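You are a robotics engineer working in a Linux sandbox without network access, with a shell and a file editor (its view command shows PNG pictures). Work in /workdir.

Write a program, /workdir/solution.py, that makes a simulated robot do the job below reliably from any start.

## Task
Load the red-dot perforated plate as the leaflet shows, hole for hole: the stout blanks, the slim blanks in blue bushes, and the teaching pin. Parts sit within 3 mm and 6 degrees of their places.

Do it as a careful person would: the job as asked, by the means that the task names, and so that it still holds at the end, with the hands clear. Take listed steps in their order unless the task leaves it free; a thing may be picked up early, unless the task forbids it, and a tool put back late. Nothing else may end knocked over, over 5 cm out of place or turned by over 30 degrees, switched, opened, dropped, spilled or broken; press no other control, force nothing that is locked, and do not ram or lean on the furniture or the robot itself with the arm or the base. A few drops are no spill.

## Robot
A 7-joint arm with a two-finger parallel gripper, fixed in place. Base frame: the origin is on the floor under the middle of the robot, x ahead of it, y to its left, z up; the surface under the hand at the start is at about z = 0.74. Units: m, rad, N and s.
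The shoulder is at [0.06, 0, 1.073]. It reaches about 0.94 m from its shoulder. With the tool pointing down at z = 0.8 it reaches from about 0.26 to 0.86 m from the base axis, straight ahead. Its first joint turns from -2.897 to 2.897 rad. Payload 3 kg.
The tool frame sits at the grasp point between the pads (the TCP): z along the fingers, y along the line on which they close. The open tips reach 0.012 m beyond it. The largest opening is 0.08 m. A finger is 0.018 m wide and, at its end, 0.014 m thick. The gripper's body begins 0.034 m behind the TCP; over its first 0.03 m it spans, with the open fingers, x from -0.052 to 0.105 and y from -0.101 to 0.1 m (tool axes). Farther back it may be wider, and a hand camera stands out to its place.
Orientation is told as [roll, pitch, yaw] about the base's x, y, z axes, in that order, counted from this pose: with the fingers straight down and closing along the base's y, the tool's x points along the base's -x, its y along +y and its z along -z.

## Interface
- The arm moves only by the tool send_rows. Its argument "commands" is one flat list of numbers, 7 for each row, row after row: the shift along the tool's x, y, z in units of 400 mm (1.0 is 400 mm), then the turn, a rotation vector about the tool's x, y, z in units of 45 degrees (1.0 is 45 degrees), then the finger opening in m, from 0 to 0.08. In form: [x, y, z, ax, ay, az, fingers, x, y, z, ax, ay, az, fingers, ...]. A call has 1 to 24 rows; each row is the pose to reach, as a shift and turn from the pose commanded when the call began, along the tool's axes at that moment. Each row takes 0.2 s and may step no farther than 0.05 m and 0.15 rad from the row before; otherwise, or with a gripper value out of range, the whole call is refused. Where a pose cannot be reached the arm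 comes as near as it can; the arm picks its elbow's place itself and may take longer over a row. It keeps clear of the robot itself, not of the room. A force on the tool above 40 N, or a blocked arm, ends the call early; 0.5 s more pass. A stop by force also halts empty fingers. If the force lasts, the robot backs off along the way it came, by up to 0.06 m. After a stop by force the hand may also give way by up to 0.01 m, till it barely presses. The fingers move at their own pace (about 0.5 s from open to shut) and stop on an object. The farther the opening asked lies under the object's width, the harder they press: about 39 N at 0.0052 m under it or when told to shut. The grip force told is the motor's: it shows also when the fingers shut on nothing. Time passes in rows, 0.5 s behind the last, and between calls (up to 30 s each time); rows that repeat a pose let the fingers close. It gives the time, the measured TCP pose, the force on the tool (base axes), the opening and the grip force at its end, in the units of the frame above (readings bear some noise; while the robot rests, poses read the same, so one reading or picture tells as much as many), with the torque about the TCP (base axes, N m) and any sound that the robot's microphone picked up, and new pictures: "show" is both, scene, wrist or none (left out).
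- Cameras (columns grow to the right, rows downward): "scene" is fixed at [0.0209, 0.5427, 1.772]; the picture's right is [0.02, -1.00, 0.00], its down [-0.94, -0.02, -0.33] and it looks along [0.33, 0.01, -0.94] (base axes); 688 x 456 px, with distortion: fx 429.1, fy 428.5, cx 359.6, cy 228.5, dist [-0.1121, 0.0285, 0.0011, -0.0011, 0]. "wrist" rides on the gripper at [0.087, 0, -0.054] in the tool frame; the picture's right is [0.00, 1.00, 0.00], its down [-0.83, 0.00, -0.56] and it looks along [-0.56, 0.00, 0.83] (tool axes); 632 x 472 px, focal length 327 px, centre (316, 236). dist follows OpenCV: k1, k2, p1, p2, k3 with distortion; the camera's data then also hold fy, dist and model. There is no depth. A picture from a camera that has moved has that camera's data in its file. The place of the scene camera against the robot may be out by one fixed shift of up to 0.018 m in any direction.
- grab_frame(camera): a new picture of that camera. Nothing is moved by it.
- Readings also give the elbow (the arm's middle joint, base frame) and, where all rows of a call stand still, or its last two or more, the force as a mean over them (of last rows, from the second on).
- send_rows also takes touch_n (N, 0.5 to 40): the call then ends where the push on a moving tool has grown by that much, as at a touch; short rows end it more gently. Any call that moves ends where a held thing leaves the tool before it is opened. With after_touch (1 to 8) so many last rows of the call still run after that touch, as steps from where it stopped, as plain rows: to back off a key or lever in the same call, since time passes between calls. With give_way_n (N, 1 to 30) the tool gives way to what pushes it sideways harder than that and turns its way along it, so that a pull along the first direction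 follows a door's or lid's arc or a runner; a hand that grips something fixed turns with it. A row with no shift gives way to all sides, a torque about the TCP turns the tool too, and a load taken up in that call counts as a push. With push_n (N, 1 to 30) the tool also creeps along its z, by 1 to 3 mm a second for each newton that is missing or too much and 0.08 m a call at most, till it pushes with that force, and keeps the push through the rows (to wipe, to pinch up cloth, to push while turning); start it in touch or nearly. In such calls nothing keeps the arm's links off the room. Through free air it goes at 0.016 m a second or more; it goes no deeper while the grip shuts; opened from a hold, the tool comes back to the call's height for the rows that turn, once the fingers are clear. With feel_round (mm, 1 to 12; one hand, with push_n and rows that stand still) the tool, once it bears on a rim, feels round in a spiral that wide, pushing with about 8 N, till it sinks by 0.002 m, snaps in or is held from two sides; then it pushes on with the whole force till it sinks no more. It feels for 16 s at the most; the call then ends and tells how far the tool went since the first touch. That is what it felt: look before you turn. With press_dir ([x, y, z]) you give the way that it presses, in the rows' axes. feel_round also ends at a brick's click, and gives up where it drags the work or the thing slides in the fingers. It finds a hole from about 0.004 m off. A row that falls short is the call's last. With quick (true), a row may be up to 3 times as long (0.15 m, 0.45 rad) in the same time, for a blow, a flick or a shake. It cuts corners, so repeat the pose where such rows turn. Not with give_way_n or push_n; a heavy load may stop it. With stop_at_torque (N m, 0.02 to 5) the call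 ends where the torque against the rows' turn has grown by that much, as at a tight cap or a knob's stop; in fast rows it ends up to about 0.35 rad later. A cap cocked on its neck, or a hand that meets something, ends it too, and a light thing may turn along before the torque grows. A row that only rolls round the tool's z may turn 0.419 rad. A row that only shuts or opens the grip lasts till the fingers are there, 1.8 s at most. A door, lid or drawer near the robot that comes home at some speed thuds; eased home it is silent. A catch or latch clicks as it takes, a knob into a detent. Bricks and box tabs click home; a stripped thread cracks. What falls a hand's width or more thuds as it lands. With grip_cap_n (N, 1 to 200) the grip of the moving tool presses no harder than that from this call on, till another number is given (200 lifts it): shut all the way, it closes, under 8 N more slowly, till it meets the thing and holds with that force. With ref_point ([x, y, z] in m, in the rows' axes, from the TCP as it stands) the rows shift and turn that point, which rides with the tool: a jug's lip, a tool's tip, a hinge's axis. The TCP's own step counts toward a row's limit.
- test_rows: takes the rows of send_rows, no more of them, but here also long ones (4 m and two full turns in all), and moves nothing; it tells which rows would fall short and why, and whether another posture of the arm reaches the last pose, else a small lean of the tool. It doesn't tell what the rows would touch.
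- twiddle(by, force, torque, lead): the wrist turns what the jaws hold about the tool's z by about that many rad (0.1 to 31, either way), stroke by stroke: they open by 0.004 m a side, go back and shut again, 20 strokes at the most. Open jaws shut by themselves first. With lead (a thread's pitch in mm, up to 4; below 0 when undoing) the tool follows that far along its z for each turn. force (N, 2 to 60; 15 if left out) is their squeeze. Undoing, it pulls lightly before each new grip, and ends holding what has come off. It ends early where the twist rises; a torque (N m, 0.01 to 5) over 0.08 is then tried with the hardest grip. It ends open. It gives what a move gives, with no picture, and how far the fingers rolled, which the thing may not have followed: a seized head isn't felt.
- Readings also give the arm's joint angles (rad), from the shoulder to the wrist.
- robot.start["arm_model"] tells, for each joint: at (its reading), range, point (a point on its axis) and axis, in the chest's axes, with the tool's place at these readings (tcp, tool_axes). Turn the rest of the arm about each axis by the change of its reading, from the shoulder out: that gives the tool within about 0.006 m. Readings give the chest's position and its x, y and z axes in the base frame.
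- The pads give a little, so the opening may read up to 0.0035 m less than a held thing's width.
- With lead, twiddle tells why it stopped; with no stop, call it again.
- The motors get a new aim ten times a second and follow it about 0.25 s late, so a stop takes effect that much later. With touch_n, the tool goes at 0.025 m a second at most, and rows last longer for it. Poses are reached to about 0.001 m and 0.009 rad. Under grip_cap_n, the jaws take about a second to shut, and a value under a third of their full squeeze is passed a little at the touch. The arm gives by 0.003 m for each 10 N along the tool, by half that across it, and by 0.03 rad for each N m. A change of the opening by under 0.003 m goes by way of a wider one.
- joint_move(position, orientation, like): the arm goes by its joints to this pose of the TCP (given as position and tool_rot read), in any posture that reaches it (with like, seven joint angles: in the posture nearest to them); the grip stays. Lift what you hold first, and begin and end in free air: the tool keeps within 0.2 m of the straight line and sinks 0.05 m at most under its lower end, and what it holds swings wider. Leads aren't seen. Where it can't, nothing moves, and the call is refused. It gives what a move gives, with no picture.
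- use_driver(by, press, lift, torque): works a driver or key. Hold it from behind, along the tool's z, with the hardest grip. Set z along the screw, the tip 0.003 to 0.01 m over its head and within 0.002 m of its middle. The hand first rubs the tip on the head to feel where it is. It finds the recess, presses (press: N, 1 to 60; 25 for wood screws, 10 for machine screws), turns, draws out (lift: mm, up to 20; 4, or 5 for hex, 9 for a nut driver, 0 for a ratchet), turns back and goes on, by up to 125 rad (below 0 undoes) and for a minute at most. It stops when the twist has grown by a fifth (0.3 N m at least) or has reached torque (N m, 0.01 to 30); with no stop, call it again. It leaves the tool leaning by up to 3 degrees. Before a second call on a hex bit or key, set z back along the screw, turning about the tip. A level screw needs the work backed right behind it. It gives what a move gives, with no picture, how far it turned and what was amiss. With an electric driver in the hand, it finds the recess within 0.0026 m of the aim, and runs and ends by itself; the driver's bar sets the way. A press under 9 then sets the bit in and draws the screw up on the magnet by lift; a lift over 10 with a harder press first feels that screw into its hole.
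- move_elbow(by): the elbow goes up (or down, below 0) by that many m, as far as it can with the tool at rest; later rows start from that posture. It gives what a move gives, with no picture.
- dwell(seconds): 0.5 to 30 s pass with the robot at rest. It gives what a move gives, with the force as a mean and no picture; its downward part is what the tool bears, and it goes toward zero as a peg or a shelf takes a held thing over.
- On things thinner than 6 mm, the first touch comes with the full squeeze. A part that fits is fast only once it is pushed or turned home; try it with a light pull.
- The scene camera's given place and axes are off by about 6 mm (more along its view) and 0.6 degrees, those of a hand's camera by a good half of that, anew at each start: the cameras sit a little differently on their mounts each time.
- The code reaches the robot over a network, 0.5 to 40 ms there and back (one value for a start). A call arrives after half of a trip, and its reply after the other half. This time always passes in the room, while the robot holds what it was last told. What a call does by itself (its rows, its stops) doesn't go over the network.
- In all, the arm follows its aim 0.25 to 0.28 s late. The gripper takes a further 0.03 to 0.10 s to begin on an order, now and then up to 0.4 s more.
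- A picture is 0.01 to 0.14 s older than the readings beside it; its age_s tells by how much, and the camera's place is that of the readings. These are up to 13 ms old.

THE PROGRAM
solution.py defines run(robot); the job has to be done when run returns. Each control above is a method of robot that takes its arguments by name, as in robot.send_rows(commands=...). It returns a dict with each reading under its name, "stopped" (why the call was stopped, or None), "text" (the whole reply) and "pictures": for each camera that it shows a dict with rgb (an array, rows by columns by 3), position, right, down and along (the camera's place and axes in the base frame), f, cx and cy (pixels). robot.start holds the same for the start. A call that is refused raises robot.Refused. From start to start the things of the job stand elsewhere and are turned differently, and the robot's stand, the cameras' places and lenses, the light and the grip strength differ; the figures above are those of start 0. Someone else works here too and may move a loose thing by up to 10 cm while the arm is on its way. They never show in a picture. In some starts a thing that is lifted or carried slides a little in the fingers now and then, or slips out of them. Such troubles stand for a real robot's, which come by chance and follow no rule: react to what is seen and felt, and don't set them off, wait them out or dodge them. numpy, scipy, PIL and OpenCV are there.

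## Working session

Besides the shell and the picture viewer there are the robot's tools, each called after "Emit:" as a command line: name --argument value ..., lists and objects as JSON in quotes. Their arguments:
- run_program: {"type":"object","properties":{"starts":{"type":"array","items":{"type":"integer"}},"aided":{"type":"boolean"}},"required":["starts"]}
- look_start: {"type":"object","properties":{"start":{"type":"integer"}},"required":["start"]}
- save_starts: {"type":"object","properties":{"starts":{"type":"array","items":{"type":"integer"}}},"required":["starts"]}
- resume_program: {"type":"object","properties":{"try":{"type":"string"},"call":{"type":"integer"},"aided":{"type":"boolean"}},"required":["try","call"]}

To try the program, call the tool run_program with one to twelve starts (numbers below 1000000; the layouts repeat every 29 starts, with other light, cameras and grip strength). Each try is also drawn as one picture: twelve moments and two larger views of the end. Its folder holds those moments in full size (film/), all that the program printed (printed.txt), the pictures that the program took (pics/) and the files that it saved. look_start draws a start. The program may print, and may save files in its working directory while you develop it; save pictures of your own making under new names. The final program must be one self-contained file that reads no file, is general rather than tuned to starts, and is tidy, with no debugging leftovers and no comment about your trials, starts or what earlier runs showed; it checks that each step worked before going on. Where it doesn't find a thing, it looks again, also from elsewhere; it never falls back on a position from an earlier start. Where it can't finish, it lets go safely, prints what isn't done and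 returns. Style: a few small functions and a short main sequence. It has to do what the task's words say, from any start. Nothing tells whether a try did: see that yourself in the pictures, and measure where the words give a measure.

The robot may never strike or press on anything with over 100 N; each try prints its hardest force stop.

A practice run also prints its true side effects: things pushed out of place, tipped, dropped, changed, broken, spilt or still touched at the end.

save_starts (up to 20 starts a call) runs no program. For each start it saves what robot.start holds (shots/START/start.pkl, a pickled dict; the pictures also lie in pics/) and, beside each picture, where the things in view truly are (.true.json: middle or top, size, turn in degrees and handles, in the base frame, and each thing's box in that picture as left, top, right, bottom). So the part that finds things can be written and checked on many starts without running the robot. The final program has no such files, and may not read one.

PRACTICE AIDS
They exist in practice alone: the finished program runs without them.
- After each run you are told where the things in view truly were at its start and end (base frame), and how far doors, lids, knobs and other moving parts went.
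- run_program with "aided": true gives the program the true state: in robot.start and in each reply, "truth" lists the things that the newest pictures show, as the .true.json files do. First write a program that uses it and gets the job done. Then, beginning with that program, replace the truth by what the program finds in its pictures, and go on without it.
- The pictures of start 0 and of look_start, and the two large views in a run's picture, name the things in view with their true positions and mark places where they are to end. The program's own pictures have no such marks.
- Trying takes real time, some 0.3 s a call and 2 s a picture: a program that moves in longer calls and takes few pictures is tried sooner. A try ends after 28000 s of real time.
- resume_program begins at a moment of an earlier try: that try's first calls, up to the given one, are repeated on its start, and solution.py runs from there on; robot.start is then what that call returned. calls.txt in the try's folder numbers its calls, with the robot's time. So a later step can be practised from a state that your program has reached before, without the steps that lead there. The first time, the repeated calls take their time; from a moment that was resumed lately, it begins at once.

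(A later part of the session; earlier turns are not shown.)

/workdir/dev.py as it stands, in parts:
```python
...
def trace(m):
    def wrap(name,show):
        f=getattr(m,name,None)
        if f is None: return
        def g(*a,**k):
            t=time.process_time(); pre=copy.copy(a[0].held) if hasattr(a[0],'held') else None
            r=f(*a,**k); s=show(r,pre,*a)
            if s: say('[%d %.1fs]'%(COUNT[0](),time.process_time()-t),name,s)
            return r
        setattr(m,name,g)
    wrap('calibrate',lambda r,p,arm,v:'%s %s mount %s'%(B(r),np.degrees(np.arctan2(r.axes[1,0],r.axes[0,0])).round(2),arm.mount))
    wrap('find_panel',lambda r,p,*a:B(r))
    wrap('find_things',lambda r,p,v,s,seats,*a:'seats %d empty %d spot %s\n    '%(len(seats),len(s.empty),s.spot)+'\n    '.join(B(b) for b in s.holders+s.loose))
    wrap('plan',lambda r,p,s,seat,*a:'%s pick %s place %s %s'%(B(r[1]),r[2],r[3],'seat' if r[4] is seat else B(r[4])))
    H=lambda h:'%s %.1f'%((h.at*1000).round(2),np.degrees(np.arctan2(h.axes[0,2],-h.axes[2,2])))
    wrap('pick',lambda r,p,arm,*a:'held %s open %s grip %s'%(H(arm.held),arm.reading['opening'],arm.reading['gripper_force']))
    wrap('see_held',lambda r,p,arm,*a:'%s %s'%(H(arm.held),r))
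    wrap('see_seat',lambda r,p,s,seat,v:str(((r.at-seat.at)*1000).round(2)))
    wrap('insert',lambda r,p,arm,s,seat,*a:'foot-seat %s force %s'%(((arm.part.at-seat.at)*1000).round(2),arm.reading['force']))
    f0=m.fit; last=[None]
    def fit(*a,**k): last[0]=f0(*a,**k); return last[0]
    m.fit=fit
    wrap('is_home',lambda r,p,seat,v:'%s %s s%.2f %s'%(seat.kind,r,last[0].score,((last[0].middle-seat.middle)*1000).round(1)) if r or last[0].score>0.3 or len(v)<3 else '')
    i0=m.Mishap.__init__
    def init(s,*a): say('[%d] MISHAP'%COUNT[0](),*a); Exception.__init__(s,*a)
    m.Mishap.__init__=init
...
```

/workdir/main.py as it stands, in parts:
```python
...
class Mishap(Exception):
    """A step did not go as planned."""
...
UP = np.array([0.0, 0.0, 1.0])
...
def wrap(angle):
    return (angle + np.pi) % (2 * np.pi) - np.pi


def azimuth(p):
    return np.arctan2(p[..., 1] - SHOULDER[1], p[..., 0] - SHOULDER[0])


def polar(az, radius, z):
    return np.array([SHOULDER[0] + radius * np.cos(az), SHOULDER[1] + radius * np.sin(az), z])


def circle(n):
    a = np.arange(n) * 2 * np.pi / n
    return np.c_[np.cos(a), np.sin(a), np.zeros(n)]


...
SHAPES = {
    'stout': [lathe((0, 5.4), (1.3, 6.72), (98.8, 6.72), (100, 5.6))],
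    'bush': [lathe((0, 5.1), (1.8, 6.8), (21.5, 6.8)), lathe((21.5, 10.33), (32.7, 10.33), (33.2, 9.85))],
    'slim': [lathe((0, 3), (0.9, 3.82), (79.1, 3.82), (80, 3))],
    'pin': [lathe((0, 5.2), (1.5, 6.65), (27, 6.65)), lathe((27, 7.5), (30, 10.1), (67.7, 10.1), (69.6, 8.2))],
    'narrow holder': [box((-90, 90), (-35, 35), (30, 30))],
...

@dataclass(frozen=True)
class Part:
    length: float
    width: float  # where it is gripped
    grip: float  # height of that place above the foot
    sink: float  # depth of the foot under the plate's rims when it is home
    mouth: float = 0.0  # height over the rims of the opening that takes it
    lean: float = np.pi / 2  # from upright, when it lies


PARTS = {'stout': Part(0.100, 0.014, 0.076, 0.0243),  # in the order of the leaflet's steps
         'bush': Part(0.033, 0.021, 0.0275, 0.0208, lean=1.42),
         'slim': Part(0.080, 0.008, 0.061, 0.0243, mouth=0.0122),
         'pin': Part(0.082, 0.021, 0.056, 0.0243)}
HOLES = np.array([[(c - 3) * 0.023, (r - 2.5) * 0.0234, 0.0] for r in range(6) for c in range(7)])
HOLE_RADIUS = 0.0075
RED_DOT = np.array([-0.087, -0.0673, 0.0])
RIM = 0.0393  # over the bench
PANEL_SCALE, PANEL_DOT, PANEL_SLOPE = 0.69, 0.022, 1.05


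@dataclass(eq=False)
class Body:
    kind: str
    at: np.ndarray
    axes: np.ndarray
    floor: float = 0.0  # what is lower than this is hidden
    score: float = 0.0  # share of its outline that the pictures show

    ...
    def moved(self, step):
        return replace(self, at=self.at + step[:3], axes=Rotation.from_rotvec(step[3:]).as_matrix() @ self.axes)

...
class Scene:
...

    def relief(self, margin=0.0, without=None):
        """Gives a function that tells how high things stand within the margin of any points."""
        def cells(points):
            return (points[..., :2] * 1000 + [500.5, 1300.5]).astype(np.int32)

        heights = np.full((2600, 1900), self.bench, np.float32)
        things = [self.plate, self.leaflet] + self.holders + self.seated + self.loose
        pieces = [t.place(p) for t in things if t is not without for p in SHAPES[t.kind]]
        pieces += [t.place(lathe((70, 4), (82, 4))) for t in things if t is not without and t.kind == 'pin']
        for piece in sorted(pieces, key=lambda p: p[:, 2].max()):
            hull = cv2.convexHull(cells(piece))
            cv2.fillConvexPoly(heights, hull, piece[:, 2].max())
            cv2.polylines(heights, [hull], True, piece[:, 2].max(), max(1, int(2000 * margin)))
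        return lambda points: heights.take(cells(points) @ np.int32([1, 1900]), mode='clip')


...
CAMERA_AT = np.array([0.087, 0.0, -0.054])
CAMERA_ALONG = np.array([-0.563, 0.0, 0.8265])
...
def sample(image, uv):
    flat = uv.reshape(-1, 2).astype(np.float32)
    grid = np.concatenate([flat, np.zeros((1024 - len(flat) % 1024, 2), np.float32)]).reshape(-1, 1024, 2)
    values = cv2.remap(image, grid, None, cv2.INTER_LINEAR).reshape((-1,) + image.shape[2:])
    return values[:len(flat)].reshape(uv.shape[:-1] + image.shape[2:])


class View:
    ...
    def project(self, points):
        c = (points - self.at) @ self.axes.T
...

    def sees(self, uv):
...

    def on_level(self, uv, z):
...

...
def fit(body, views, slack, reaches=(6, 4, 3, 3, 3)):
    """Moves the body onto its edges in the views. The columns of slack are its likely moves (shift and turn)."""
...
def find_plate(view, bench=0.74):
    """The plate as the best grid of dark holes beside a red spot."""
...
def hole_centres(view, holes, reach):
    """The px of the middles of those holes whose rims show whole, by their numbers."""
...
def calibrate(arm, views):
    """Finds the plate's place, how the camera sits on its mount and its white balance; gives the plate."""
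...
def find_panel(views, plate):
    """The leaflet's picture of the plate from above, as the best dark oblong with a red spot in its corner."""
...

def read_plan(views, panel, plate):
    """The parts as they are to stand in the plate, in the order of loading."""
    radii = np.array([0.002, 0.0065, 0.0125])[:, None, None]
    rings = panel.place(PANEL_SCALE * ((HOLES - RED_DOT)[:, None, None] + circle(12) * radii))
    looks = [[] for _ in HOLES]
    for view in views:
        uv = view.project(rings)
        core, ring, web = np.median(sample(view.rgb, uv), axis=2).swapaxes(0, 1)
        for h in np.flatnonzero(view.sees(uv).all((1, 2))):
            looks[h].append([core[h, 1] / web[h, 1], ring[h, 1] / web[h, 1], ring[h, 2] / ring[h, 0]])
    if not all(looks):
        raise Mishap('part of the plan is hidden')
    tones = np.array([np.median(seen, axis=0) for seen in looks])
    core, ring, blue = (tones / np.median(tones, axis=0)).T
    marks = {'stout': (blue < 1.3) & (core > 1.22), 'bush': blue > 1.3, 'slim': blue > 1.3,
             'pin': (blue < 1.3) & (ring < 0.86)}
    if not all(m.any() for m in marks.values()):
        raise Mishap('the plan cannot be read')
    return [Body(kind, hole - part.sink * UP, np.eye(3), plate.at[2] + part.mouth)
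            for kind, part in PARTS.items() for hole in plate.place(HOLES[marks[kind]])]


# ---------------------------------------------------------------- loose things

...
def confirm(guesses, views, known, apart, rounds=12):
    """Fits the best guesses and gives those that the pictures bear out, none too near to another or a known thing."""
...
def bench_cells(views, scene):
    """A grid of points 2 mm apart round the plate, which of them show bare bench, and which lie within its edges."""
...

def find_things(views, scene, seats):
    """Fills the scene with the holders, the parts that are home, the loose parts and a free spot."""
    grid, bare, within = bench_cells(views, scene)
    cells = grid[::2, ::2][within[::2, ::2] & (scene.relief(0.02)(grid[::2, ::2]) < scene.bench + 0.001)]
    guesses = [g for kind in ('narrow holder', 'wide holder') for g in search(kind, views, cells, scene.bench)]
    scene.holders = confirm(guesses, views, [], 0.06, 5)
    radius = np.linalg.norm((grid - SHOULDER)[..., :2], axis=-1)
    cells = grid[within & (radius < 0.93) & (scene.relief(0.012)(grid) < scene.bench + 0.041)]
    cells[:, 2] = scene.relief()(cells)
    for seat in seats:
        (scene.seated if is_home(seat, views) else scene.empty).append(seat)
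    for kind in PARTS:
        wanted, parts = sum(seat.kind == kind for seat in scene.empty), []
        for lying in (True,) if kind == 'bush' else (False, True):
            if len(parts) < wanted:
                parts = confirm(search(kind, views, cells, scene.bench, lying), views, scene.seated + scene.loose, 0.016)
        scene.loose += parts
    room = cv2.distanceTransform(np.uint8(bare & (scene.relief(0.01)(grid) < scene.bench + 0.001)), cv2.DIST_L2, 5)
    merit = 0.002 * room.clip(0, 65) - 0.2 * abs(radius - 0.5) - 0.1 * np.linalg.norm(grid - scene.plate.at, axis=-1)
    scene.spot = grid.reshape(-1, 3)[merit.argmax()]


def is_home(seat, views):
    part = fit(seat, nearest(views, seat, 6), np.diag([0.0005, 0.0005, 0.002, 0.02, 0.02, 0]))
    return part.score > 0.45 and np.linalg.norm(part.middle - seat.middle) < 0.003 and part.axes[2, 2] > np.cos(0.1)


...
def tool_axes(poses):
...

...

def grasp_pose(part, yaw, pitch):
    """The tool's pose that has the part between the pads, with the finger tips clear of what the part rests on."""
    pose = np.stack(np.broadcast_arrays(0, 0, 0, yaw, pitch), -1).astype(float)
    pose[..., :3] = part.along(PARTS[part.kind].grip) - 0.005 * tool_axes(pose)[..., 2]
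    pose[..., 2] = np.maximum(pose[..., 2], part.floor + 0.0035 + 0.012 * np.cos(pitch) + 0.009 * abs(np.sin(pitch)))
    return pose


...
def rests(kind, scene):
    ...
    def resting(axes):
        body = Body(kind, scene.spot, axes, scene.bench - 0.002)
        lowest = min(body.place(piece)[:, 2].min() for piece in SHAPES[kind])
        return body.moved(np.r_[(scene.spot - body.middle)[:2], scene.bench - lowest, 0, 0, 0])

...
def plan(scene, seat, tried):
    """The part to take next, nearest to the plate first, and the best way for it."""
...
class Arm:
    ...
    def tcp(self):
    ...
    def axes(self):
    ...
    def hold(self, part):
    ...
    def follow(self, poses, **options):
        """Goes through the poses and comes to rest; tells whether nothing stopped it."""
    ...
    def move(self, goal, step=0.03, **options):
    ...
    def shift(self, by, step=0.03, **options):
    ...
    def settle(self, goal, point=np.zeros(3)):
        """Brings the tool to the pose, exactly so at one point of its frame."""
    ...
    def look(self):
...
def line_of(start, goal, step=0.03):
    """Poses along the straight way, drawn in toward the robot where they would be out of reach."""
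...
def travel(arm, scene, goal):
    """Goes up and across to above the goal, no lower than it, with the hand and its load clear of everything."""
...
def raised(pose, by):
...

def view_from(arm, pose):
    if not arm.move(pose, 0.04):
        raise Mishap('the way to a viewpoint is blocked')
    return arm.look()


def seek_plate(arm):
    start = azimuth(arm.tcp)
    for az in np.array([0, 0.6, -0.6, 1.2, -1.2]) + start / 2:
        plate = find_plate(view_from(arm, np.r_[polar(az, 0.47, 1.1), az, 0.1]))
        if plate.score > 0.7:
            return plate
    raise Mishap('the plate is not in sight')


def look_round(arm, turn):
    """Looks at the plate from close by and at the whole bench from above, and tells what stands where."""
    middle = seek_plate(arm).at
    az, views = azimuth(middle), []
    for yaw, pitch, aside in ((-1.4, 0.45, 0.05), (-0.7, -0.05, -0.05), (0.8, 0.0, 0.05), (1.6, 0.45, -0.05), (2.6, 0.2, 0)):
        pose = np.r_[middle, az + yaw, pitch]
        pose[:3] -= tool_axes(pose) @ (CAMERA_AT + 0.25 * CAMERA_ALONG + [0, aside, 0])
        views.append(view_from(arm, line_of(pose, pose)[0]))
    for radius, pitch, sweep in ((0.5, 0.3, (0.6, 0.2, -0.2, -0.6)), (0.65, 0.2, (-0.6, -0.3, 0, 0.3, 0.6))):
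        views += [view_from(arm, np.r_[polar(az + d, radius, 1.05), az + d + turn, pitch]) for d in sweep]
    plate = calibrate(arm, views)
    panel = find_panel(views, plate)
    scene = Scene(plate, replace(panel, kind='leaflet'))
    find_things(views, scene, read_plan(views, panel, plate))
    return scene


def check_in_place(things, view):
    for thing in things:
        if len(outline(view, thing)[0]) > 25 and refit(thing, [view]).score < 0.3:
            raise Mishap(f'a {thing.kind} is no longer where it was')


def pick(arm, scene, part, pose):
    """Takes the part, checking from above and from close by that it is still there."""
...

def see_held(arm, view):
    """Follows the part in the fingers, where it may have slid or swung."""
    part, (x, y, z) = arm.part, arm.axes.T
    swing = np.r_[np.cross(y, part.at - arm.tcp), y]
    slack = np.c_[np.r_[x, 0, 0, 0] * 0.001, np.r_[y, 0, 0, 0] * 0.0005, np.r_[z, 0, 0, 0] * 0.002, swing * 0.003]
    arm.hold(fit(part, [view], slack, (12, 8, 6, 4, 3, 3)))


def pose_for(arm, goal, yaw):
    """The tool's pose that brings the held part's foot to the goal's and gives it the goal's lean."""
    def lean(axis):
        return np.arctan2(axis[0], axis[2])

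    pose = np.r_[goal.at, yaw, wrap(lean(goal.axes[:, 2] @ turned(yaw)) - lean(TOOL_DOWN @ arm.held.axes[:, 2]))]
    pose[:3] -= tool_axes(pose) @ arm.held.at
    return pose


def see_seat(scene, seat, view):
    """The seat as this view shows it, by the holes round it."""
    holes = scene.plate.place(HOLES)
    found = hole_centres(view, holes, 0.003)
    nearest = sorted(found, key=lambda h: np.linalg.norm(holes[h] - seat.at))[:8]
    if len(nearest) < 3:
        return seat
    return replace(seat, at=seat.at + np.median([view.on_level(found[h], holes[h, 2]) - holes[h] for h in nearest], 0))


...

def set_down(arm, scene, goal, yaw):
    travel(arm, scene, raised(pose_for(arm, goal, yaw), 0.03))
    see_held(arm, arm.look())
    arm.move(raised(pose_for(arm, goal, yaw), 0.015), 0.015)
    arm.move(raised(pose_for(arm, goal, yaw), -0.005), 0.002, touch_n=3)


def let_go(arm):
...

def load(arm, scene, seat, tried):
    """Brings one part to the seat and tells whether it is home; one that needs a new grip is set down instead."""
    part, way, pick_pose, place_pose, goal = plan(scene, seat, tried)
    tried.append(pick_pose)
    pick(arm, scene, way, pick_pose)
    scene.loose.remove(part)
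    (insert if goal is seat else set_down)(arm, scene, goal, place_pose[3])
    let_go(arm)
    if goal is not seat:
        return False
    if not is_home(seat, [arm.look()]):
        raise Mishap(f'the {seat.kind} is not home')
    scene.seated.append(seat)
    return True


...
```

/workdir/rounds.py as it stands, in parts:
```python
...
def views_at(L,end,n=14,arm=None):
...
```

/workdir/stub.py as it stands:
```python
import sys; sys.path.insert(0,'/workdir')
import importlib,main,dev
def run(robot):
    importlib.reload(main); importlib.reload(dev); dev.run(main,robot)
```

```bash
cd /workdir; cp main.py tmp/main_v1.py; python - <<'E'
s=open('main.py').read()
def rep(a,b,n=1):
    global s
    assert s.count(a)>=1,a
    s=s.replace(a,b)
def cut(a,b,new):
    global s
    i=s.index(a); j=s.index(b,i) if b else len(s)
    s=s[:i]+new+s[j:]
rep("Part(0.100, 0.014, 0.076, 0.0243)","Part(0.100, 0.014, 0.081, 0.0243)")
cut("@dataclass\nclass Scene:","    def relief(",'''@dataclass
class Scene:
    plate: Body = None
    leaflet: Body = None
    plan: list = field(default_factory=list)  # (kind, hole) in the order of loading
    filled: list = field(default_factory=list)
    holders: list = field(default_factory=list)
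    loose: list = field(default_factory=list)
    spot: np.ndarray = None  # a free place on the bench

    @property
    def bench(self):
        return self.plate.at[2] - RIM

    @property
    def empty(self):
        return [place for place in self.plan if place not in self.filled]

    @property
    def seated(self):
        return [self.seat(*place) for place in self.filled]

    def seat(self, kind, hole):
        """The part as it is to stand in that hole."""
        foot = self.plate.place(HOLES[hole]) - PARTS[kind].sink * UP
        return Body(kind, foot, np.eye(3), self.plate.at[2] + PARTS[kind].mouth)

''')
cut("def read_plan(","# ---------------------------------------------------------------- loose things",'''def read_plan(views, panel):
    """Which kind of part goes into which hole: a bright disc is a stout blank, a blue ring a bush, a dark disc the pin."""
    radii = np.array([0.002, 0.0055, 0.0125])[:, None, None]
    rings = panel.place(PANEL_SCALE * ((HOLES - RED_DOT)[:, None, None] + circle(12) * radii))
    looks = [[] for _ in HOLES]
    for view in views:
        uv = view.project(rings)
        core, ring, web = np.median(sample(view.rgb, uv) + 1, axis=2).swapaxes(0, 1)
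        for h in np.flatnonzero(view.sees(uv).all((1, 2))):
            looks[h].append([core[h, 1] / web[h, 1], ring[h, 1] / web[h, 1], ring[h, 2] / ring[h, 0]])
    if not all(looks):
        raise Mishap('part of the plan is hidden')
    tones = np.array([np.median(seen, axis=0) for seen in looks])
    core, ring, blue = (tones / np.median(tones, axis=0)).T
    bush = blue > 1.3
    stout = ~bush & (core > 1.2)
    marks = {'stout': stout, 'bush': bush, 'slim': bush, 'pin': (ring == ring[~bush & ~stout].min()) & (ring < 0.85)}
    if not all(m.any() for m in marks.values()):
        raise Mishap('the plan cannot be read')
    return [(kind, int(hole)) for kind in PARTS for hole in np.flatnonzero(marks[kind])]


def see_plate(scene, view):
    """Follows small shifts of the plate by its holes, and tells whether it is still about there."""
    holes = scene.plate.place(HOLES)
    found = hole_centres(view, holes, 0.0035)
    if len(found) < 4:
        return view.sees(view.project(holes)).sum() < 10
    seen = np.array([view.on_level(uv, scene.plate.at[2]) for uv in found.values()])

    def shifted(x):
        return scene.plate.moved(np.r_[x[:2], 0, 0, 0, x[2] * 10])

    x = least_squares(lambda x: np.r_[(shifted(x).place(HOLES[list(found)]) - seen).ravel(), 0.3 * x[2]],
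                      np.zeros(3), loss='soft_l1', f_scale=0.0002).x
    scene.plate = shifted(x)
    return True


''')
rep("def find_things(views, scene, seats):","def find_things(views, scene):")
rep("    grid, bare, within = bench_cells(views, scene)\n","    scene.holders, scene.filled, scene.loose = [], [], []\n    grid, bare, within = bench_cells(views, scene)\n")
rep("confirm(guesses, views, [], 0.06, 5)","confirm(guesses, views, [], 0.06, 5)[:2]")
rep('''    for seat in seats:
        (scene.seated if is_home(seat, views) else scene.empty).append(seat)
''','''    scene.filled = [place for place in scene.plan if is_home(scene.seat(*place), views)]
''')
rep("sum(seat.kind == kind for seat in scene.empty), []","sum(place[0] == kind for place in scene.empty), []")
rep("part.score > 0.45 and","part.score > 0.42 and")
cut("def view_from(","def check_in_place",'''def view_from(arm, pose):
    if not arm.move(pose, 0.04):
        raise Mishap('the way to a viewpoint is blocked')
    return arm.look()


def view_of(arm, point, distance, yaw, pitch, aside=0.0):
    pose = np.r_[point, azimuth(point) + yaw, pitch]
    pose[:3] -= tool_axes(pose) @ (CAMERA_AT + distance * CAMERA_ALONG + [0, aside, 0])
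    return view_from(arm, line_of(pose, pose)[0])


def seek_plate(arm):
    start = azimuth(arm.tcp)
    arm.move(np.r_[arm.tcp[:2], max(arm.tcp[2], 1.0), arm.pose[3:]])
    for az in np.array([0, 0.6, -0.6, 1.2, -1.2]) + start / 2:
        plate = find_plate(view_from(arm, np.r_[polar(az, 0.47, 1.1), az, 0.1]))
        if plate.score > 0.7:
            return plate
    raise Mishap('the plate is not in sight')


def look_round(arm, scene, turn):
    """Looks at the plate from close by and at the whole bench from above, and notes what stands where."""
    middle = seek_plate(arm).at
    views = [view_of(arm, middle, 0.25, *way) for way in
             ((-1.4, 0.45, 0.05), (-0.7, -0.05, -0.05), (0.8, 0.0, 0.05), (1.6, 0.45, -0.05), (2.6, 0.2, 0))]
    for radius, pitch, sweep in ((0.5, 0.3, (0.6, 0.2, -0.2, -0.6)), (0.65, 0.2, (-0.6, -0.3, 0, 0.3, 0.6))):
        views += [view_from(arm, np.r_[polar(az, radius, 1.05), az + turn, pitch]) for az in azimuth(middle) + sweep]
    scene.plate = calibrate(arm, views)
    panel = find_panel(views, scene.plate)
    scene.leaflet = replace(panel, kind='leaflet')
    if not scene.plan:
        views += [view_of(arm, panel.place(-PANEL_SCALE * RED_DOT), 0.33, yaw, 0.0) for yaw in (0.4, -0.2)]
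        scene.plan = read_plan(views, panel)
    find_things(views, scene)


''')
cut("def see_held(","def pose_for(",'''def see_held(arm, view):
    """Follows the part in the fingers, where it may have slid down or swung."""
    x, y, z = arm.axes.T
    swing = np.r_[np.cross(y, arm.part.at - arm.tcp), y]
    slack = np.c_[np.r_[x, 0, 0, 0] * 0.0005, np.r_[y, 0, 0, 0] * 0.0005, np.r_[z, 0, 0, 0] * 0.002, swing * 0.003]
    slides = [0 * UP] + [way * d for way in (-UP, z) for d in (0.003, 0.006, 0.01, 0.015)]
    fits = [fit(arm.part.moved(np.r_[slide, 0, 0, 0]), [view], slack, (5, 4, 3, 3)) for slide in slides]
    arm.hold(max(fits, key=lambda part: part.score - 4 * np.linalg.norm(part.at - arm.part.at)))


''')
cut("def see_seat(","def set_down(",'''def over(arm, seat, yaw, height):
    """The tool's pose that holds the part's foot so high over the mouth of its hole."""
    return raised(pose_for(arm, seat, yaw), seat.floor - seat.at[2] + height)


def lower_in(arm, seat, yaw):
    """Lowers the part into the hole, feeling round for it if it meets the rim; tells whether it is in."""
    if arm.move(over(arm, seat, yaw, 0.005), 0.005, touch_n=6):
        arm.settle(over(arm, seat, yaw, 0.004), arm.held.at)
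    home = pose_for(arm, seat, yaw)
    arm.shift((max(home[2], lowest(seat, home[4])) - arm.tcp[2]) * UP, 0.003, touch_n=8)
    if arm.part.at[2] > seat.floor - 0.009:
        arm.follow(np.tile(arm.pose, (2, 1)), push_n=6, feel_round=4, press_dir=(-UP @ arm.axes).tolist())
    return arm.part.at[2] < seat.floor - 0.009


def insert(arm, scene, place, yaw):
    """Puts the held part into its hole, aiming anew if it stays out or the plate is no longer there."""
    for _ in range(4):
        travel(arm, scene, over(arm, scene.seat(*place), yaw, 0.025))
        arm.move(over(arm, scene.seat(*place), yaw, 0.025), 0.02)
        view = arm.look()
        see_held(arm, view)
        there = see_plate(scene, view)
        if there and lower_in(arm, scene.seat(*place), yaw) and (there := see_plate(scene, arm.look())):
            return
        arm.shift(0.03 * UP, 0.008)
        if not there:
            scene.plate = seek_plate(arm)
    raise Mishap(f'the {place[0]} does not go into its hole')


''')
rep('''def grasp_pose(part, yaw, pitch):''','''def lowest(part, pitch):
    """The height of the tool at which its finger tips just clear what the part stands on or in."""
    return part.floor + 0.0018 + 0.012 * np.cos(pitch) + 0.009 * abs(np.sin(pitch))


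def grasp_pose(part, yaw, pitch):''')
rep("np.maximum(pose[..., 2], part.floor + 0.0035 + 0.012 * np.cos(pitch) + 0.009 * abs(np.sin(pitch)))","np.maximum(pose[..., 2], lowest(part, pitch) + 0.0017)")
rep("lowest = min(body.place(piece)[:, 2].min() for piece in SHAPES[kind])","bottom = min(body.place(piece)[:, 2].min() for piece in SHAPES[kind])")
rep("scene.bench - lowest, 0, 0, 0]","scene.bench - bottom, 0, 0, 0]")
cut("def load(",None,'''def load(arm, scene, place, tried):
    """Brings one part to its place and tells whether it is home; one that needs a new grip is set down instead."""
    seat = scene.seat(*place)
    part, way, pick_pose, place_pose, goal = plan(scene, seat, tried)
    tried.append(pick_pose)
    pick(arm, scene, way, pick_pose)
    scene.loose.remove(part)
    if goal is not seat:
        set_down(arm, scene, goal, place_pose[3])
        return False
    insert(arm, scene, place, place_pose[3])
    let_go(arm)
    if not is_home(scene.seat(*place), [arm.look()]):
        raise Mishap(f'the {seat.kind} is not home')
    scene.filled.append(place)
    return True


def get_clear(arm, scene):
    """Sets down what is in the fingers and takes the open hand up."""
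    if arm.held:
        rest = replace(arm.part, at=scene.spot)
        set_down(arm, scene, rest, arm.pose[3] + azimuth(scene.spot) - azimuth(arm.tcp))
    let_go(arm)
    arm.move(np.r_[arm.tcp[:2], max(arm.tcp[2], 1.03), arm.pose[3:]])
    arm.opening = 0.08


def run(robot):
    arm, scene, tried = Arm(robot), Scene(), []
    for turn in (0, 0, 0.7, -0.7, 0, 1.2):
        try:
            look_round(arm, scene, turn)
            if not scene.empty:
                print('The plate is loaded.')
                return
            for place in scene.empty:
                if not load(arm, scene, place, tried):
                    break
        except Mishap as mishap:
            print(f'Looking again: {mishap}.')
        get_clear(arm, scene)
    print('Not done:', scene.empty)
''')
rep("    arm.move(raised(pose_for(arm, goal, yaw), -0.005), 0.002, touch_n=3)\n","    arm.move(raised(pose_for(arm, goal, yaw), -0.005), 0.002, touch_n=3)\n    let_go(arm)\n")
open('main.py','w').write(s)

s=open('dev.py').read()
rep("lambda r,p,v,s,seats,*a:'seats %d empty %d spot %s\\n    '%(len(seats),len(s.empty),s.spot)","lambda r,p,v,s,*a:'seats %d empty %d spot %s\\n    '%(len(s.plan),len(s.empty),s.spot)")
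cut("    wrap('see_seat'","    f0=m.fit",'''    wrap('see_plate',lambda r,p,s,v:'%s %s %.2f holes %d'%(r,s.plate.at,np.degrees(np.arctan2(s.plate.axes[1,0],s.plate.axes[0,0])),holes[0]))
    wrap('lower_in',lambda r,p,arm,seat,*a:'%s foot-seat %s force %s'%(r,((arm.part.at-seat.at)*1000).round(2),arm.reading['force']))
    wrap('read_plan',lambda r,p,*a:' '.join('%s%d'%(k[:2],h) for k,h in r))
    h0=m.hole_centres; holes=[0]
    def hc(*a): r=h0(*a); holes[0]=len(r); return r
    m.hole_centres=hc
''')
open('dev.py','w').write(s)
E
cp stub.py solution.py
python - <<'E'
import pickle,numpy as np,cv2,main as m,rounds,inspect
np.set_printoptions(precision=2,suppress=True,linewidth=200)
src=inspect.getsource(m.read_plan).replace("    bush = blue","    o=np.setdiff1d(range(42),[36,38,40,14,16,18,20,5]); print('core',core[[36,38,40]],core[o].max(),core[5],'ring',ring[5],ring[o].min(),ring[[36,38,40]],'blue',blue[[14,16,18,20]].min(),blue[o].max(),min(map(len,looks)))\n    bush = blue"); exec(src,m.__dict__)
for run,end in (('013_start8',30),('013_start3',366),('013_start7',30),('013_start1',30),('012_start4',30)):
    L=pickle.load(open(f'runs/{run}/log.pkl','rb'))
    V,arm=rounds.views_at(L,end); plate=m.calibrate(arm,V); panel=m.find_panel(V,plate)
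    print(m.read_plan(V,panel)[-2:])
E
```

```text
core [1.42 1.42 1.41] 1.0098275 1.1109008 ring 0.55796254 0.9888263 [0.99 1.01 1.02] blue 1.8861139 1.0126654 1
[('slim', 20), ('pin', 5)]
core [1.41 1.41 1.42] 1.01099 1.060869 ring 0.61218345 0.98565847 [1.01 1.   1.03] blue 1.9463333 1.0055075 4
[('slim', 20), ('pin', 5)]
core [1.41 1.41 1.42] 1.0066481 1.1135587 ring 0.58912355 0.9860725 [1.04 1.05 1.04] blue 1.9998919 1.0051274 2
[('slim', 20), ('pin', 5)]
core [1.38 1.38 1.38] 1.017348 1.0859224 ring 0.68823797 0.9858102 [1.06 1.08 1.08] blue 1.7956419 1.0042039 3
[('slim', 20), ('pin', 5)]
core [1.41 1.4  1.41] 1.0066754 1.1009698 ring 0.65850127 0.98986197 [1.06 1.03 1.07] blue 1.8691075 1.0087211 1
[('slim', 20), ('pin', 5)]
```

```bash
cd /workdir; python - <<'E'
s=open('main.py').read()
a='''    stout = ~bush & (core > 1.2)
    marks = {'stout': stout, 'bush': bush, 'slim': bush, 'pin': (ring == ring[~bush & ~stout].min()) & (ring < 0.85)}
'''
b='''    marks = {'stout': ~bush & (core > 1.2) & (ring > 0.85), 'bush': bush, 'slim': bush, 'pin': ~bush & (ring < 0.85)}
'''
assert a in s
open('main.py','w').write(s.replace(a,b))
E
cat > sm.sh <<'E'
#!/bin/bash
# short summary of runs
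for r in "$@"; do python watch.py $r | grep -vE "gloves|marker|leaflet" | cut -c1-180; grep -E "MISHAP|False|stop@|^\[.*plan .*\)$" $r/trace.txt | sed 's/the force on the tool changed by as much as was asked; the commanded pos/touch/' | cut -c1-210 | head -${N:-25}; done
E
chmod +x sm.sh
```

```text
(no output)
```

Emit:
run_program --starts '[2,21,11,5]' --aided true

```text
start 2: the program ran to its end; ended at 801 s after 410 calls; force stops 0; side effects: none; picture: runs/015_start2/film.png
truly, at the start (base frame, m): stout carbide blank middle [0.302, 0.608, 0.796], turned 164.0 degrees; stout carbide blank middle [0.344, 0.596, 0.796], turned 164.0 degrees; stout carbide blank middle [0.386, 0.584, 0.796], turned 164.0 degrees; teaching pin middle [0.46, 0.646, 0.781], turned 48.0 degrees; reducing bush middle [0.547, 0.288, 0.756], turned 86.0 degrees; slim carbide blank middle [0.695, 0.322, 0.786], turned 135.0 degrees; reducing bush middle [0.638, 0.341, 0.75], turned 23.0 degrees; slim carbide blank middle [0.726, 0.291, 0.786], turned 135.0 degrees; reducing bush middle [0.755, 0.338, 0.756], turned 178.0 degrees; slim carbide blank middle [0.757, 0.26, 0.786], turned 135.0 degrees; reducing bush middle [0.709, 0.135, 0.756], turned -87.0 degrees; slim carbide blank middle [0.788, 0.228, 0.786], turned 135.0 degrees; red-dot perforated plate middle [0.544, 0.453, 0.767], turned -45.0 degrees; narrow blank holder middle [0.323, 0.602, 0.755], turned -16.0 degrees
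truly, at the end (base frame, m): stout carbide blank middle [0.619, 0.462, 0.805], turned 165.0 degrees; stout carbide blank middle [0.586, 0.495, 0.805], turned 131.0 degrees; stout carbide blank middle [0.554, 0.526, 0.805], turned 122.0 degrees; teaching pin middle [0.46, 0.646, 0.781], turned 48.0 degrees; reducing bush middle [0.488, 0.493, 0.775], turned 58.0 degrees; slim carbide blank middle [0.7, 0.324, 0.786], turned 133.0 degrees; reducing bush middle [0.526, 0.165, 0.749], turned 81.0 degrees; slim carbide blank middle [0.731, 0.291, 0.786], turned 133.0 degrees; reducing bush middle [0.552, 0.428, 0.775], turned 170.0 degrees; slim carbide blank middle [0.761, 0.259, 0.786], turned 133.0 degrees; reducing bush middle [0.52, 0.46, 0.775], turned -122.0 degrees; slim carbide blank middle [0.79, 0.227, 0.786], turned 133.0 degrees; wide blank holder middle [0.726, 0.257, 0.755], turned -47.0 degrees; red-dot perforated plate middle [0.544, 0.453, 0.767], turned -45.0 degrees
Looking again: the hand met something on its way to the bush.
Looking again: the hand met something on its way to the bush.
Looking again: the hand met something on its way to the bush.
Looking again: the hand met something on its way to the bush.
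Not done: [('bush', 20), ('slim', 14), ('slim', 16), ('slim', 18), ('slim', 20), ('pin', 5)]

start 21: the program ran to its end; ended at 1264 s after 674 calls; force stops 0; side effects: none; picture: runs/015_start21/film.png
truly, at the start (base frame, m): stout carbide blank middle [0.274, 0.71, 0.796], turned 135.0 degrees; stout carbide blank middle [0.305, 0.678, 0.796], turned 135.0 degrees; stout carbide blank middle [0.336, 0.647, 0.796], turned 135.0 degrees; teaching pin middle [0.434, 0.373, 0.781], turned -100.0 degrees; reducing bush middle [0.732, 0.16, 0.756], turned 97.0 degrees; slim carbide blank middle [0.691, 0.38, 0.786], turned 137.0 degrees; reducing bush middle [0.63, 0.223, 0.756], turned -64.0 degrees; slim carbide blank middle [0.723, 0.35, 0.786], turned 137.0 degrees; reducing bush middle [0.615, 0.392, 0.756], turned -162.0 degrees; slim carbide blank middle [0.755, 0.32, 0.786], turned 137.0 degrees; reducing bush middle [0.607, 0.276, 0.756], turned 101.0 degrees; slim carbide blank middle [0.787, 0.29, 0.786], turned 137.0 degrees; red-dot perforated plate middle [0.509, 0.488, 0.767], turned -45.0 degrees; wide blank holder middle [0.721, 0.315, 0.755], turned -43.0 degrees
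truly, at the end (base frame, m): stout carbide blank middle [0.58, 0.497, 0.805], turned 128.0 degrees; stout carbide blank middle [0.549, 0.53, 0.805], turned 89.0 degrees; stout carbide blank middle [0.516, 0.562, 0.805], turned 113.0 degrees; teaching pin middle [0.499, 0.414, 0.796], turned -107.0 degrees; reducing bush middle [0.515, 0.463, 0.775], turned 120.0 degrees; slim carbide blank middle [0.45, 0.528, 0.795], turned 114.0 degrees; reducing bush middle [0.483, 0.497, 0.775], turned -79.0 degrees; slim carbide blank middle [0.483, 0.497, 0.795], turned -173.0 degrees; reducing bush middle [0.45, 0.528, 0.775], turned 113.0 degrees; slim carbide blank middle [0.515, 0.462, 0.795], turned 134.0 degrees; reducing bush middle [0.548, 0.43, 0.775], turned 113.0 degrees; slim carbide blank middle [0.548, 0.43, 0.795], turned 168.0 degrees
Looking again: the bush does not go into its hole.
Looking again: the bush does not go into its hole.
Looking again: the bush does not go into its hole.
Looking again: the fingers did not close on the slim.
Not done: [('slim', 16)]

start 11: the program ran to its end; ended at 681 s after 396 calls; force stops 0; side effects: none; picture: runs/015_start11/film.png
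truly, at the start (base frame, m): stout carbide blank middle [0.378, 0.741, 0.796], turned 121.0 degrees; stout carbide blank middle [0.401, 0.704, 0.796], turned 121.0 degrees; stout carbide blank middle [0.424, 0.666, 0.796], turned 121.0 degrees; teaching pin middle [0.466, 0.803, 0.781], turned 65.0 degrees; reducing bush middle [0.838, 0.361, 0.756], turned -101.0 degrees; slim carbide blank middle [0.684, 0.325, 0.786], turned 126.0 degrees; reducing bush middle [0.804, 0.28, 0.756], turned 57.0 degrees; slim carbide blank middle [0.71, 0.289, 0.786], turned 126.0 degrees; reducing bush middle [0.738, 0.414, 0.756], turned 93.0 degrees; slim carbide blank middle [0.736, 0.253, 0.786], turned 126.0 degrees; reducing bush middle [0.513, 0.24, 0.756], turned 13.0 degrees; slim carbide blank middle [0.762, 0.218, 0.786], turned 126.0 degrees
truly, at the end (base frame, m): stout carbide blank middle [0.583, 0.497, 0.805], turned 133.0 degrees; stout carbide blank middle [0.551, 0.53, 0.805], turned 134.0 degrees; stout carbide blank middle [0.518, 0.562, 0.805], turned 105.0 degrees; teaching pin middle [0.5, 0.414, 0.796], turned 22.0 degrees; reducing bush middle [0.55, 0.431, 0.775], turned 12.0 degrees; slim carbide blank middle [0.452, 0.529, 0.795], turned 118.0 degrees; reducing bush middle [0.517, 0.464, 0.775], turned -58.0 degrees; slim carbide blank middle [0.485, 0.495, 0.795], turned 94.0 degrees; reducing bush middle [0.453, 0.529, 0.775], turned 127.0 degrees; slim carbide blank middle [0.516, 0.464, 0.795], turned 133.0 degrees; reducing bush middle [0.484, 0.496, 0.775], turned -30.0 degrees; slim carbide blank middle [0.55, 0.431, 0.795], turned 161.0 degrees; narrow blank holder middle [0.39, 0.722, 0.755], turned -59.0 degrees
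Looking again: a bush is no longer where it was.
The plate is loaded.

start 5: the program ran to its end; ended at 680 s after 394 calls; force stops 0; side effects: none; picture: runs/015_start5/film.png
truly, at the start (base frame, m): stout carbide blank middle [0.694, 0.232, 0.796], turned 84.0 degrees; stout carbide blank middle [0.69, 0.188, 0.796], turned 84.0 degrees; stout carbide blank middle [0.686, 0.144, 0.796], turned 84.0 degrees; teaching pin middle [0.762, 0.012, 0.781], turned -130.0 degrees; reducing bush middle [0.844, -0.401, 0.756], turned 112.0 degrees; slim carbide blank middle [0.684, -0.263, 0.786], turned 96.0 degrees; reducing bush middle [0.514, -0.33, 0.756], turned 26.0 degrees; slim carbide blank middle [0.688, -0.307, 0.786], turned 96.0 degrees; reducing bush middle [0.66, -0.203, 0.756], turned 137.0 degrees; slim carbide blank middle [0.693, -0.351, 0.786], turned 96.0 degrees; reducing bush middle [0.77, -0.393, 0.756], turned 173.0 degrees; slim carbide blank middle [0.697, -0.394, 0.786], turned 96.0 degrees; wide blank holder middle [0.664, -0.331, 0.755], turned -84.0 degrees; red-dot perforated plate middle [0.655, -0.065, 0.767], turned -90.0 degrees
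truly, at the end (base frame, m): stout carbide blank middle [0.713, -0.11, 0.805], turned 83.0 degrees; stout carbide blank middle [0.713, -0.065, 0.805], turned 56.0 degrees; stout carbide blank middle [0.713, -0.018, 0.805], turned 70.0 degrees; teaching pin middle [0.597, -0.11, 0.796], turned -16.0 degrees; reducing bush middle [0.644, -0.133, 0.775], turned 23.0 degrees; slim carbide blank middle [0.644, 0.004, 0.795], turned 73.0 degrees; reducing bush middle [0.643, -0.041, 0.775], turned -17.0 degrees; slim carbide blank middle [0.643, -0.041, 0.795], turned 133.0 degrees; reducing bush middle [0.644, 0.004, 0.775], turned -155.0 degrees; slim carbide blank middle [0.644, -0.087, 0.795], turned 82.0 degrees; reducing bush middle [0.644, -0.088, 0.775], turned 68.0 degrees; slim carbide blank middle [0.644, -0.132, 0.795], turned 120.0 degrees; narrow blank holder middle [0.692, 0.21, 0.755], turned -96.0 degrees; box of nitrile gloves middle [0.955, 0.375, 0.773], turned -86.0 degrees
Looking again: the way is blocked.
The plate is loaded.
```

```bash
cd /workdir; N=40 ./sm.sh runs/015_start{2,21,11,5}
```

```text
runs/015_start2
   269 t519 new place slim carbide blank [0.698, 0.324, 0.786] 133.0 0 tcp [0.642, 0.333, 0.78]
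   269 t519 new place slim carbide blank [0.729, 0.292, 0.786] 133.0 0 tcp [0.642, 0.333, 0.78]
   311 t606 new place slim carbide blank [0.76, 0.26, 0.786] 133.0 0 tcp [0.641, 0.332, 0.779]
   311 t606 new place wide blank holder [0.725, 0.257, 0.755] -47.0 0 tcp [0.641, 0.332, 0.779]
   402 t787 in hand reduci [-9.9  0.3  2.9] -> [-10.2  -0.    3.1] tilt 90 106 pitch 3 z 0.810 0.0186 42.1
   406 t794 new place reducing bush [0.526, 0.165, 0.749] 81.0 81 tcp [0.542, 0.156, 0.756]
[148 11.9s] plan bush(0.7552 0.3383 0.7396 ax -0.00 -0.00 1.00 s0.76) pick [0.7554 0.3392 0.772  1.303  0.1745] place [0.5409 0.1377 0.7724 0.828  0.1745] bush(0.5403 0.1371 0.7400 ax 0.00 0.00 1.00 s0.00)
   stop@163 stopped in row 11: the force on the tool changed by as much as was asked; the commanded po [0.0, -0.2, 0.8]
[220 5.9s] plan bush(0.6313 0.3568 0.7492 ax 0.39 -0.92 0.04 s0.84) pick [0.6414 0.3329 0.7553 1.9729 0.3032] place [ 0.2453  0.4354  0.756  -0.     -0.0174] bush(0.2718 0.4354 0.7586 ax -0.96 0.00 -0.28 s0.00)
   stop@227 stopped in row 5: touch [-0.5, -1.2, 1.5]
[227] MISHAP the hand met something on its way to the bush
[261 0.0s] is_home slim False s0.30 [-0.3  1.3  2.8]
[261 6.0s] plan bush(0.6316 0.3569 0.7489 ax 0.39 -0.92 0.05 s0.85) pick [0.6417 0.333  0.7553 1.9694 0.3069] place [ 0.5426  0.1558  0.756   2.618  -0.0174] bush(0.5197 0.1691 0.7586 ax 0.83 -0.48 -0.28 s0.00)
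   stop@268 stopped in row 6: touch [-0.7, 0.8, 1.1]
[268] MISHAP the hand met something on its way to the bush
[303 5.4s] plan bush(0.6316 0.3569 0.7491 ax 0.39 -0.92 0.05 s0.84) pick [0.6416 0.3329 0.7555 1.967  0.3091] place [ 0.5425  0.1558  0.7562  2.618  -0.0174] bush(0.5196 0.1690 0.7588 ax 0.83 -0.48 -0.28 s0.00)
   stop@310 stopped in row 5: touch [-1.8, -1.2, 0.1]
[310] MISHAP the hand met something on its way to the bush
[344 5.8s] plan bush(0.6315 0.3566 0.7493 ax 0.39 -0.92 0.04 s0.84) pick [ 0.6423  0.3311  0.7554  1.9702 -0.045 ] place [0.5421 0.1558 0.756  2.618  0.0635] bush(0.5188 0.1692 0.7469 ax 0.86 -0.49 0.15 s0.00)
   stop@352 stopped in row 10: the force on the tool changed by as much as was asked; the commanded po [-0.7, 0.2, -0.9]
[352] MISHAP the hand met something on its way to the bush
[386 5.4s] plan bush(0.6315 0.3569 0.7495 ax 0.38 -0.92 0.05 s0.85) pick [0.6416 0.3326 0.7558 1.9653 0.2242] place [ 0.5427  0.1556  0.7566  2.618  -0.1047] bush(0.5194 0.1691 0.7592 ax 0.83 -0.48 -0.28 s0.00)
   stop@405 stopped in row 11: the force on the tool changed by as much as was asked; the commanded po [-0.3, 0.6, 0.9]
runs/015_start21
   189 t342 in hand reduci [-2.5  0.4  0.4] -> [-2.8  0.3  1.2] tilt 179 134 pitch 16 z 0.864 0.0197 29.4
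   190 t345 in hand reduci [-2.8  0.3  1.2] -> [-2.4  0.1  1. ] tilt 134 106 pitch 44 z 0.861 0.0197 29.2
   194 t351 new place reducing bush [0.217, 0.468, 0.75] -57.0 90 tcp [0.222, 0.475, 0.757]
   242 t450 in hand reduci [ 7.8  0.2 13.9] -> [ 8.  -0.5 14.4] tilt 90 7 pitch 43 z 0.836 0.0191 28.7
   243 t451 in hand reduci [ 8.  -0.5 14.4] -> [ 7.9 -0.1 13.8] tilt 7 3 pitch 47 z 0.835 0.0191 29.3
   248 t461 in hand reduci [ 8.1 -0.2 14.1] -> [ 8.1 -0.1 13.7] tilt 3 55 pitch 6 z 1.102 0.0191 29.0
   250 t466 in hand reduci [ 8.1 -0.1 13.7] -> [ 7.3 -0.  13.9] tilt 55 2 pitch 48 z 1.102 0.019 29.2
   255 t478 in hand reduci [ 7.6 -0.4 14.1] -> [ 7.7 -0.4 14. ] tilt 2 55 pitch 5 z 1.100 0.019 28.8
   257 t483 in hand reduci [ 7.7 -0.4 14. ] -> [ 7.7 -0.2 13.6] tilt 55 2 pitch 47 z 1.099 0.019 29.3
   262 t495 in hand reduci [ 6.8  0.  14.2] -> [ 7.8 -0.5 13.9] tilt 2 55 pitch 6 z 1.099 0.019 28.8
   264 t500 in hand reduci [ 7.8 -0.5 13.9] -> [ 7.9 -0.6 14.1] tilt 55 3 pitch 47 z 1.100 0.019 29.3
   269 t512 in hand reduci [ 6.7 -0.4 13.8] -> [ 6.9  0.1 14.3] tilt 3 55 pitch 6 z 1.097 0.019 29.3
   276 t524 new place reducing bush [0.536, 0.2, 0.75] -66.0 90 tcp [0.541, 0.202, 0.767]
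   328 t622 in hand reduci [ 6.9  0.1 13.8] -> [ 7.6 -0.2 14.7] tilt 90 10 pitch 40 z 0.836 0.0186 29.9
   329 t624 in hand reduci [ 7.6 -0.2 14.7] -> [ 7.5 -0.3 13.5] tilt 10 2 pitch 48 z 0.835 0.0186 29.7
   334 t633 in hand reduci [ 7.7 -0.5 14.6] -> [ 7.5 -0.2 14. ] tilt 2 56 pitch 6 z 1.099 0.0186 28.9
   336 t638 in hand reduci [ 7.5 -0.2 14. ] -> [ 7.2 -0.4 14.1] tilt 56 2 pitch 49 z 1.102 0.0186 28.9
   341 t650 in hand reduci [ 7.7  0.3 14.9] -> [ 7.4  0.2 14.2] tilt 2 56 pitch 6 z 1.098 0.0186 28.9
   343 t655 in hand reduci [ 7.4  0.2 14.2] -> [ 7.7 -0.5 14.4] tilt 56 2 pitch 49 z 1.099 0.0186 29.4
   348 t667 in hand reduci [ 7.3 -0.1 14.2] -> [ 7.7 -0.1 14.2] tilt 2 56 pitch 6 z 1.102 0.0186 29.0
   350 t672 in hand reduci [ 7.7 -0.1 14.2] -> [ 7.1  0.2 14.5] tilt 56 2 pitch 48 z 1.100 0.0186 29.0
   355 t684 in hand reduci [ 8.1  0.4 14. ] -> [ 7.6 -0.1 14.1] tilt 2 56 pitch 6 z 1.100 0.0186 28.7
   357 t689 in hand reduci [ 7.6 -0.1 14.1] -> [ 7.2  0.  14.2] tilt 56 43 pitch 7 z 1.100 0.0186 29.1
   362 t699 new place reducing bush [0.223, 0.488, 0.75] -18.0 90 tcp [0.224, 0.491, 0.771]
   412 t793 in hand reduci [ 5.8 -0.4 14.5] -> [ 5.8 -0.5 15.1] tilt 90 0 pitch 46 z 0.845 0.0186 29.4
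   417 t802 in hand reduci [ 5.8 -0.3 15. ] -> [ 6.5 -0.4 14.9] tilt 0 52 pitch 6 z 1.100 0.0186 29.5
   419 t807 in hand reduci [ 6.5 -0.4 14.9] -> [ 6.3  0.6 14.8] tilt 52 1 pitch 46 z 1.100 0.0186 29.3
   424 t819 in hand reduci [ 5.9  0.1 14.9] -> [ 5.6 -0.4 15.2] tilt 0 52 pitch 6 z 1.102 0.0186 29.0
   426 t824 in hand reduci [ 5.6 -0.4 15.2] -> [ 5.9 -0.2 14.5] tilt 52 0 pitch 46 z 1.100 0.0186 29.2
   431 t836 in hand reduci [ 6.1  0.6 14.4] -> [ 5.8 -0.2 14.4] tilt 1 52 pitch 6 z 1.100 0.0186 28.8
   433 t841 in hand reduci [ 5.8 -0.2 14.4] -> [ 5.6 -0.3 14.5] tilt 52 0 pitch 46 z 1.100 0.0186 27.9
   438 t853 in hand reduci [ 6.   0.4 15.3] -> [ 5.5  0.1 14.9] tilt 0 52 pitch 6 z 1.099 0.0186 29.0
   445 t865 new place reducing bush [0.531, 0.198, 0.749] -46.0 81 tcp [0.539, 0.201, 0.768]
   497 t965 in hand reduci [-7.8  0.7 12.9] -> [-8.   0.2 12.5] tilt 81 47 pitch 7 z 0.864 0.0186 28.5
   498 t970 in hand reduci [-8.   0.2 12.5] -> [-8.1  0.2 13.4] tilt 47 5 pitch 49 z 0.866 0.0186 29.0
   499 t971 in hand reduci [-8.1  0.2 13.4] -> [-8.1 -0.4 12.8] tilt 5 1 pitch 54 z 0.865 0.0186 28.5
   508 t983 in hand reduci [-7.8 -0.2 12.3] -> [12.4  2.6 53.6] tilt 1 0 pitch 54 z 0.796 0.0186 28.9
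   509 t983 in hand reduci [-8.2  0.1 12.8] -> [12.4  2.6 53.6] tilt 1 0 pitch 54 z 0.796 0.0186 28.9
   510 t985 new place reducing bush [0.547, 0.431, 0.775] 114.0 0 tcp [0.551, 0.427, 0.796]
   stop@148 stopped in row 4: touch [0.9, -0.6, -1.0]
   stop@149 stopped in row 4: it sank and bears again, or is held from two sides; the commanded pose i [0.9, 0.0, -1.0]
[174 6.8s] plan bush(0.6072 0.2755 0.7738 ax 0.00 0.00 -1.00 s0.88) pick [ 0.6061  0.2732  0.7564  1.1164 -0.5236] place [0.2266 0.4774 0.7564 3.6652 0.768 ] bush(0.2067 0.4659 0.7590 ax 0.83 0.48 -0.28 s0.00)
   stop@193 stopped in row 9: touch [0.4, -0.8, 1.7]
[245 0.0s] see_plate False [0.5069 0.4877 0.7792] -45.03 holes 3
[252 0.0s] see_plate False [0.5064 0.4867 0.7793] -46.00 holes 1
[259 0.0s] see_plate False [0.506  0.4867 0.7793] -46.00 holes 2
[266 0.0s] see_plate False [0.5061 0.4867 0.7793] -46.00 holes 3
[270] MISHAP the bush does not go into its hole
   stop@275 stopped in row 8: touch [0.3, 0.5, 0.1]
[331 0.0s] see_plate False [0.507  0.4877 0.7791] -45.07 holes 2
[338 0.0s] see_plate False [0.5063 0.4868 0.7793] -46.00 holes 1
[345 0.0s] see_plate False [0.5064 0.4871 0.7793] -46.00 holes 3
[352 0.0s] see_plate False [0.5063 0.487  0.7793] -46.00 holes 2
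[356] MISHAP the bush does not go into its hole
   stop@361 stopped in row 8: touch [-0.9, -0.8, 0.6]
[414 0.0s] see_plate False [0.5067 0.4878 0.7791] -44.98 holes 3
[421 0.0s] see_plate False [0.5061 0.4877 0.7793] -46.00 holes 1
[428 0.0s] see_plate False [0.5059 0.4875 0.7793] -46.00 holes 1
[435 0.0s] see_plate False [0.5059 0.4877 0.7793] -46.00 holes 2
[439] MISHAP the bush does not go into its hole
   stop@444 stopped in row 7: touch [-0.4, 0.4, 0.6]
[659 0.0s] is_home slim False s0.52 [ 0.2  0.9 -5.1]
[671] MISHAP the fingers did not close on the slim
runs/015_start11
   176 t309 new place reducing bush [0.786, 0.371, 0.756] -101.0 0 tcp [0.836, 0.36, 0.812]
   359 t629 new place teaching pin [0.5, 0.414, 0.796] 22.0 0 tcp [0.496, 0.413, 0.816]
[177] MISHAP a bush is no longer where it was
runs/015_start5
   118 t215 in hand reduci [ 0.1  0.3 16.4] -> [ 1.  -0.3 18.6] tilt 0 0 pitch 5 z 0.844 0.0186 42.0
   281 t507 in hand slim c [-0.3  0.5 25.8] -> [-1.1  0.6 49.3] tilt 0 1 pitch 0 z 0.846 0.0065 42.1
   stop@123 stopped in row 4: touch [0.1, -0.3, 1.2]
   stop@124 stopped in row 4: it sank and bears again, or is held from two sides; the commanded pose i [0.3, -0.3, 0.6]
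   stop@144 stopped in row 5: touch [-1.4, 0.3, 1.5]
   stop@145 stopped in row 4: it sank and bears again, or is held from two sides; the commanded pose i [0.1, 0.5, 0.7]
[182] MISHAP the way is blocked
   stop@186 stopped in row 11: the force on the tool changed by as much as was asked; the commanded po [0.8, -0.7, 1.4]
   stop@290 stopped in row 10: the force on the tool changed by as much as was asked; the commanded po [-0.4, 0.6, 1.0]
   stop@333 stopped in row 16: the force on the tool changed by as much as was asked; the commanded po [-0.3, -0.3, 0.7]
```

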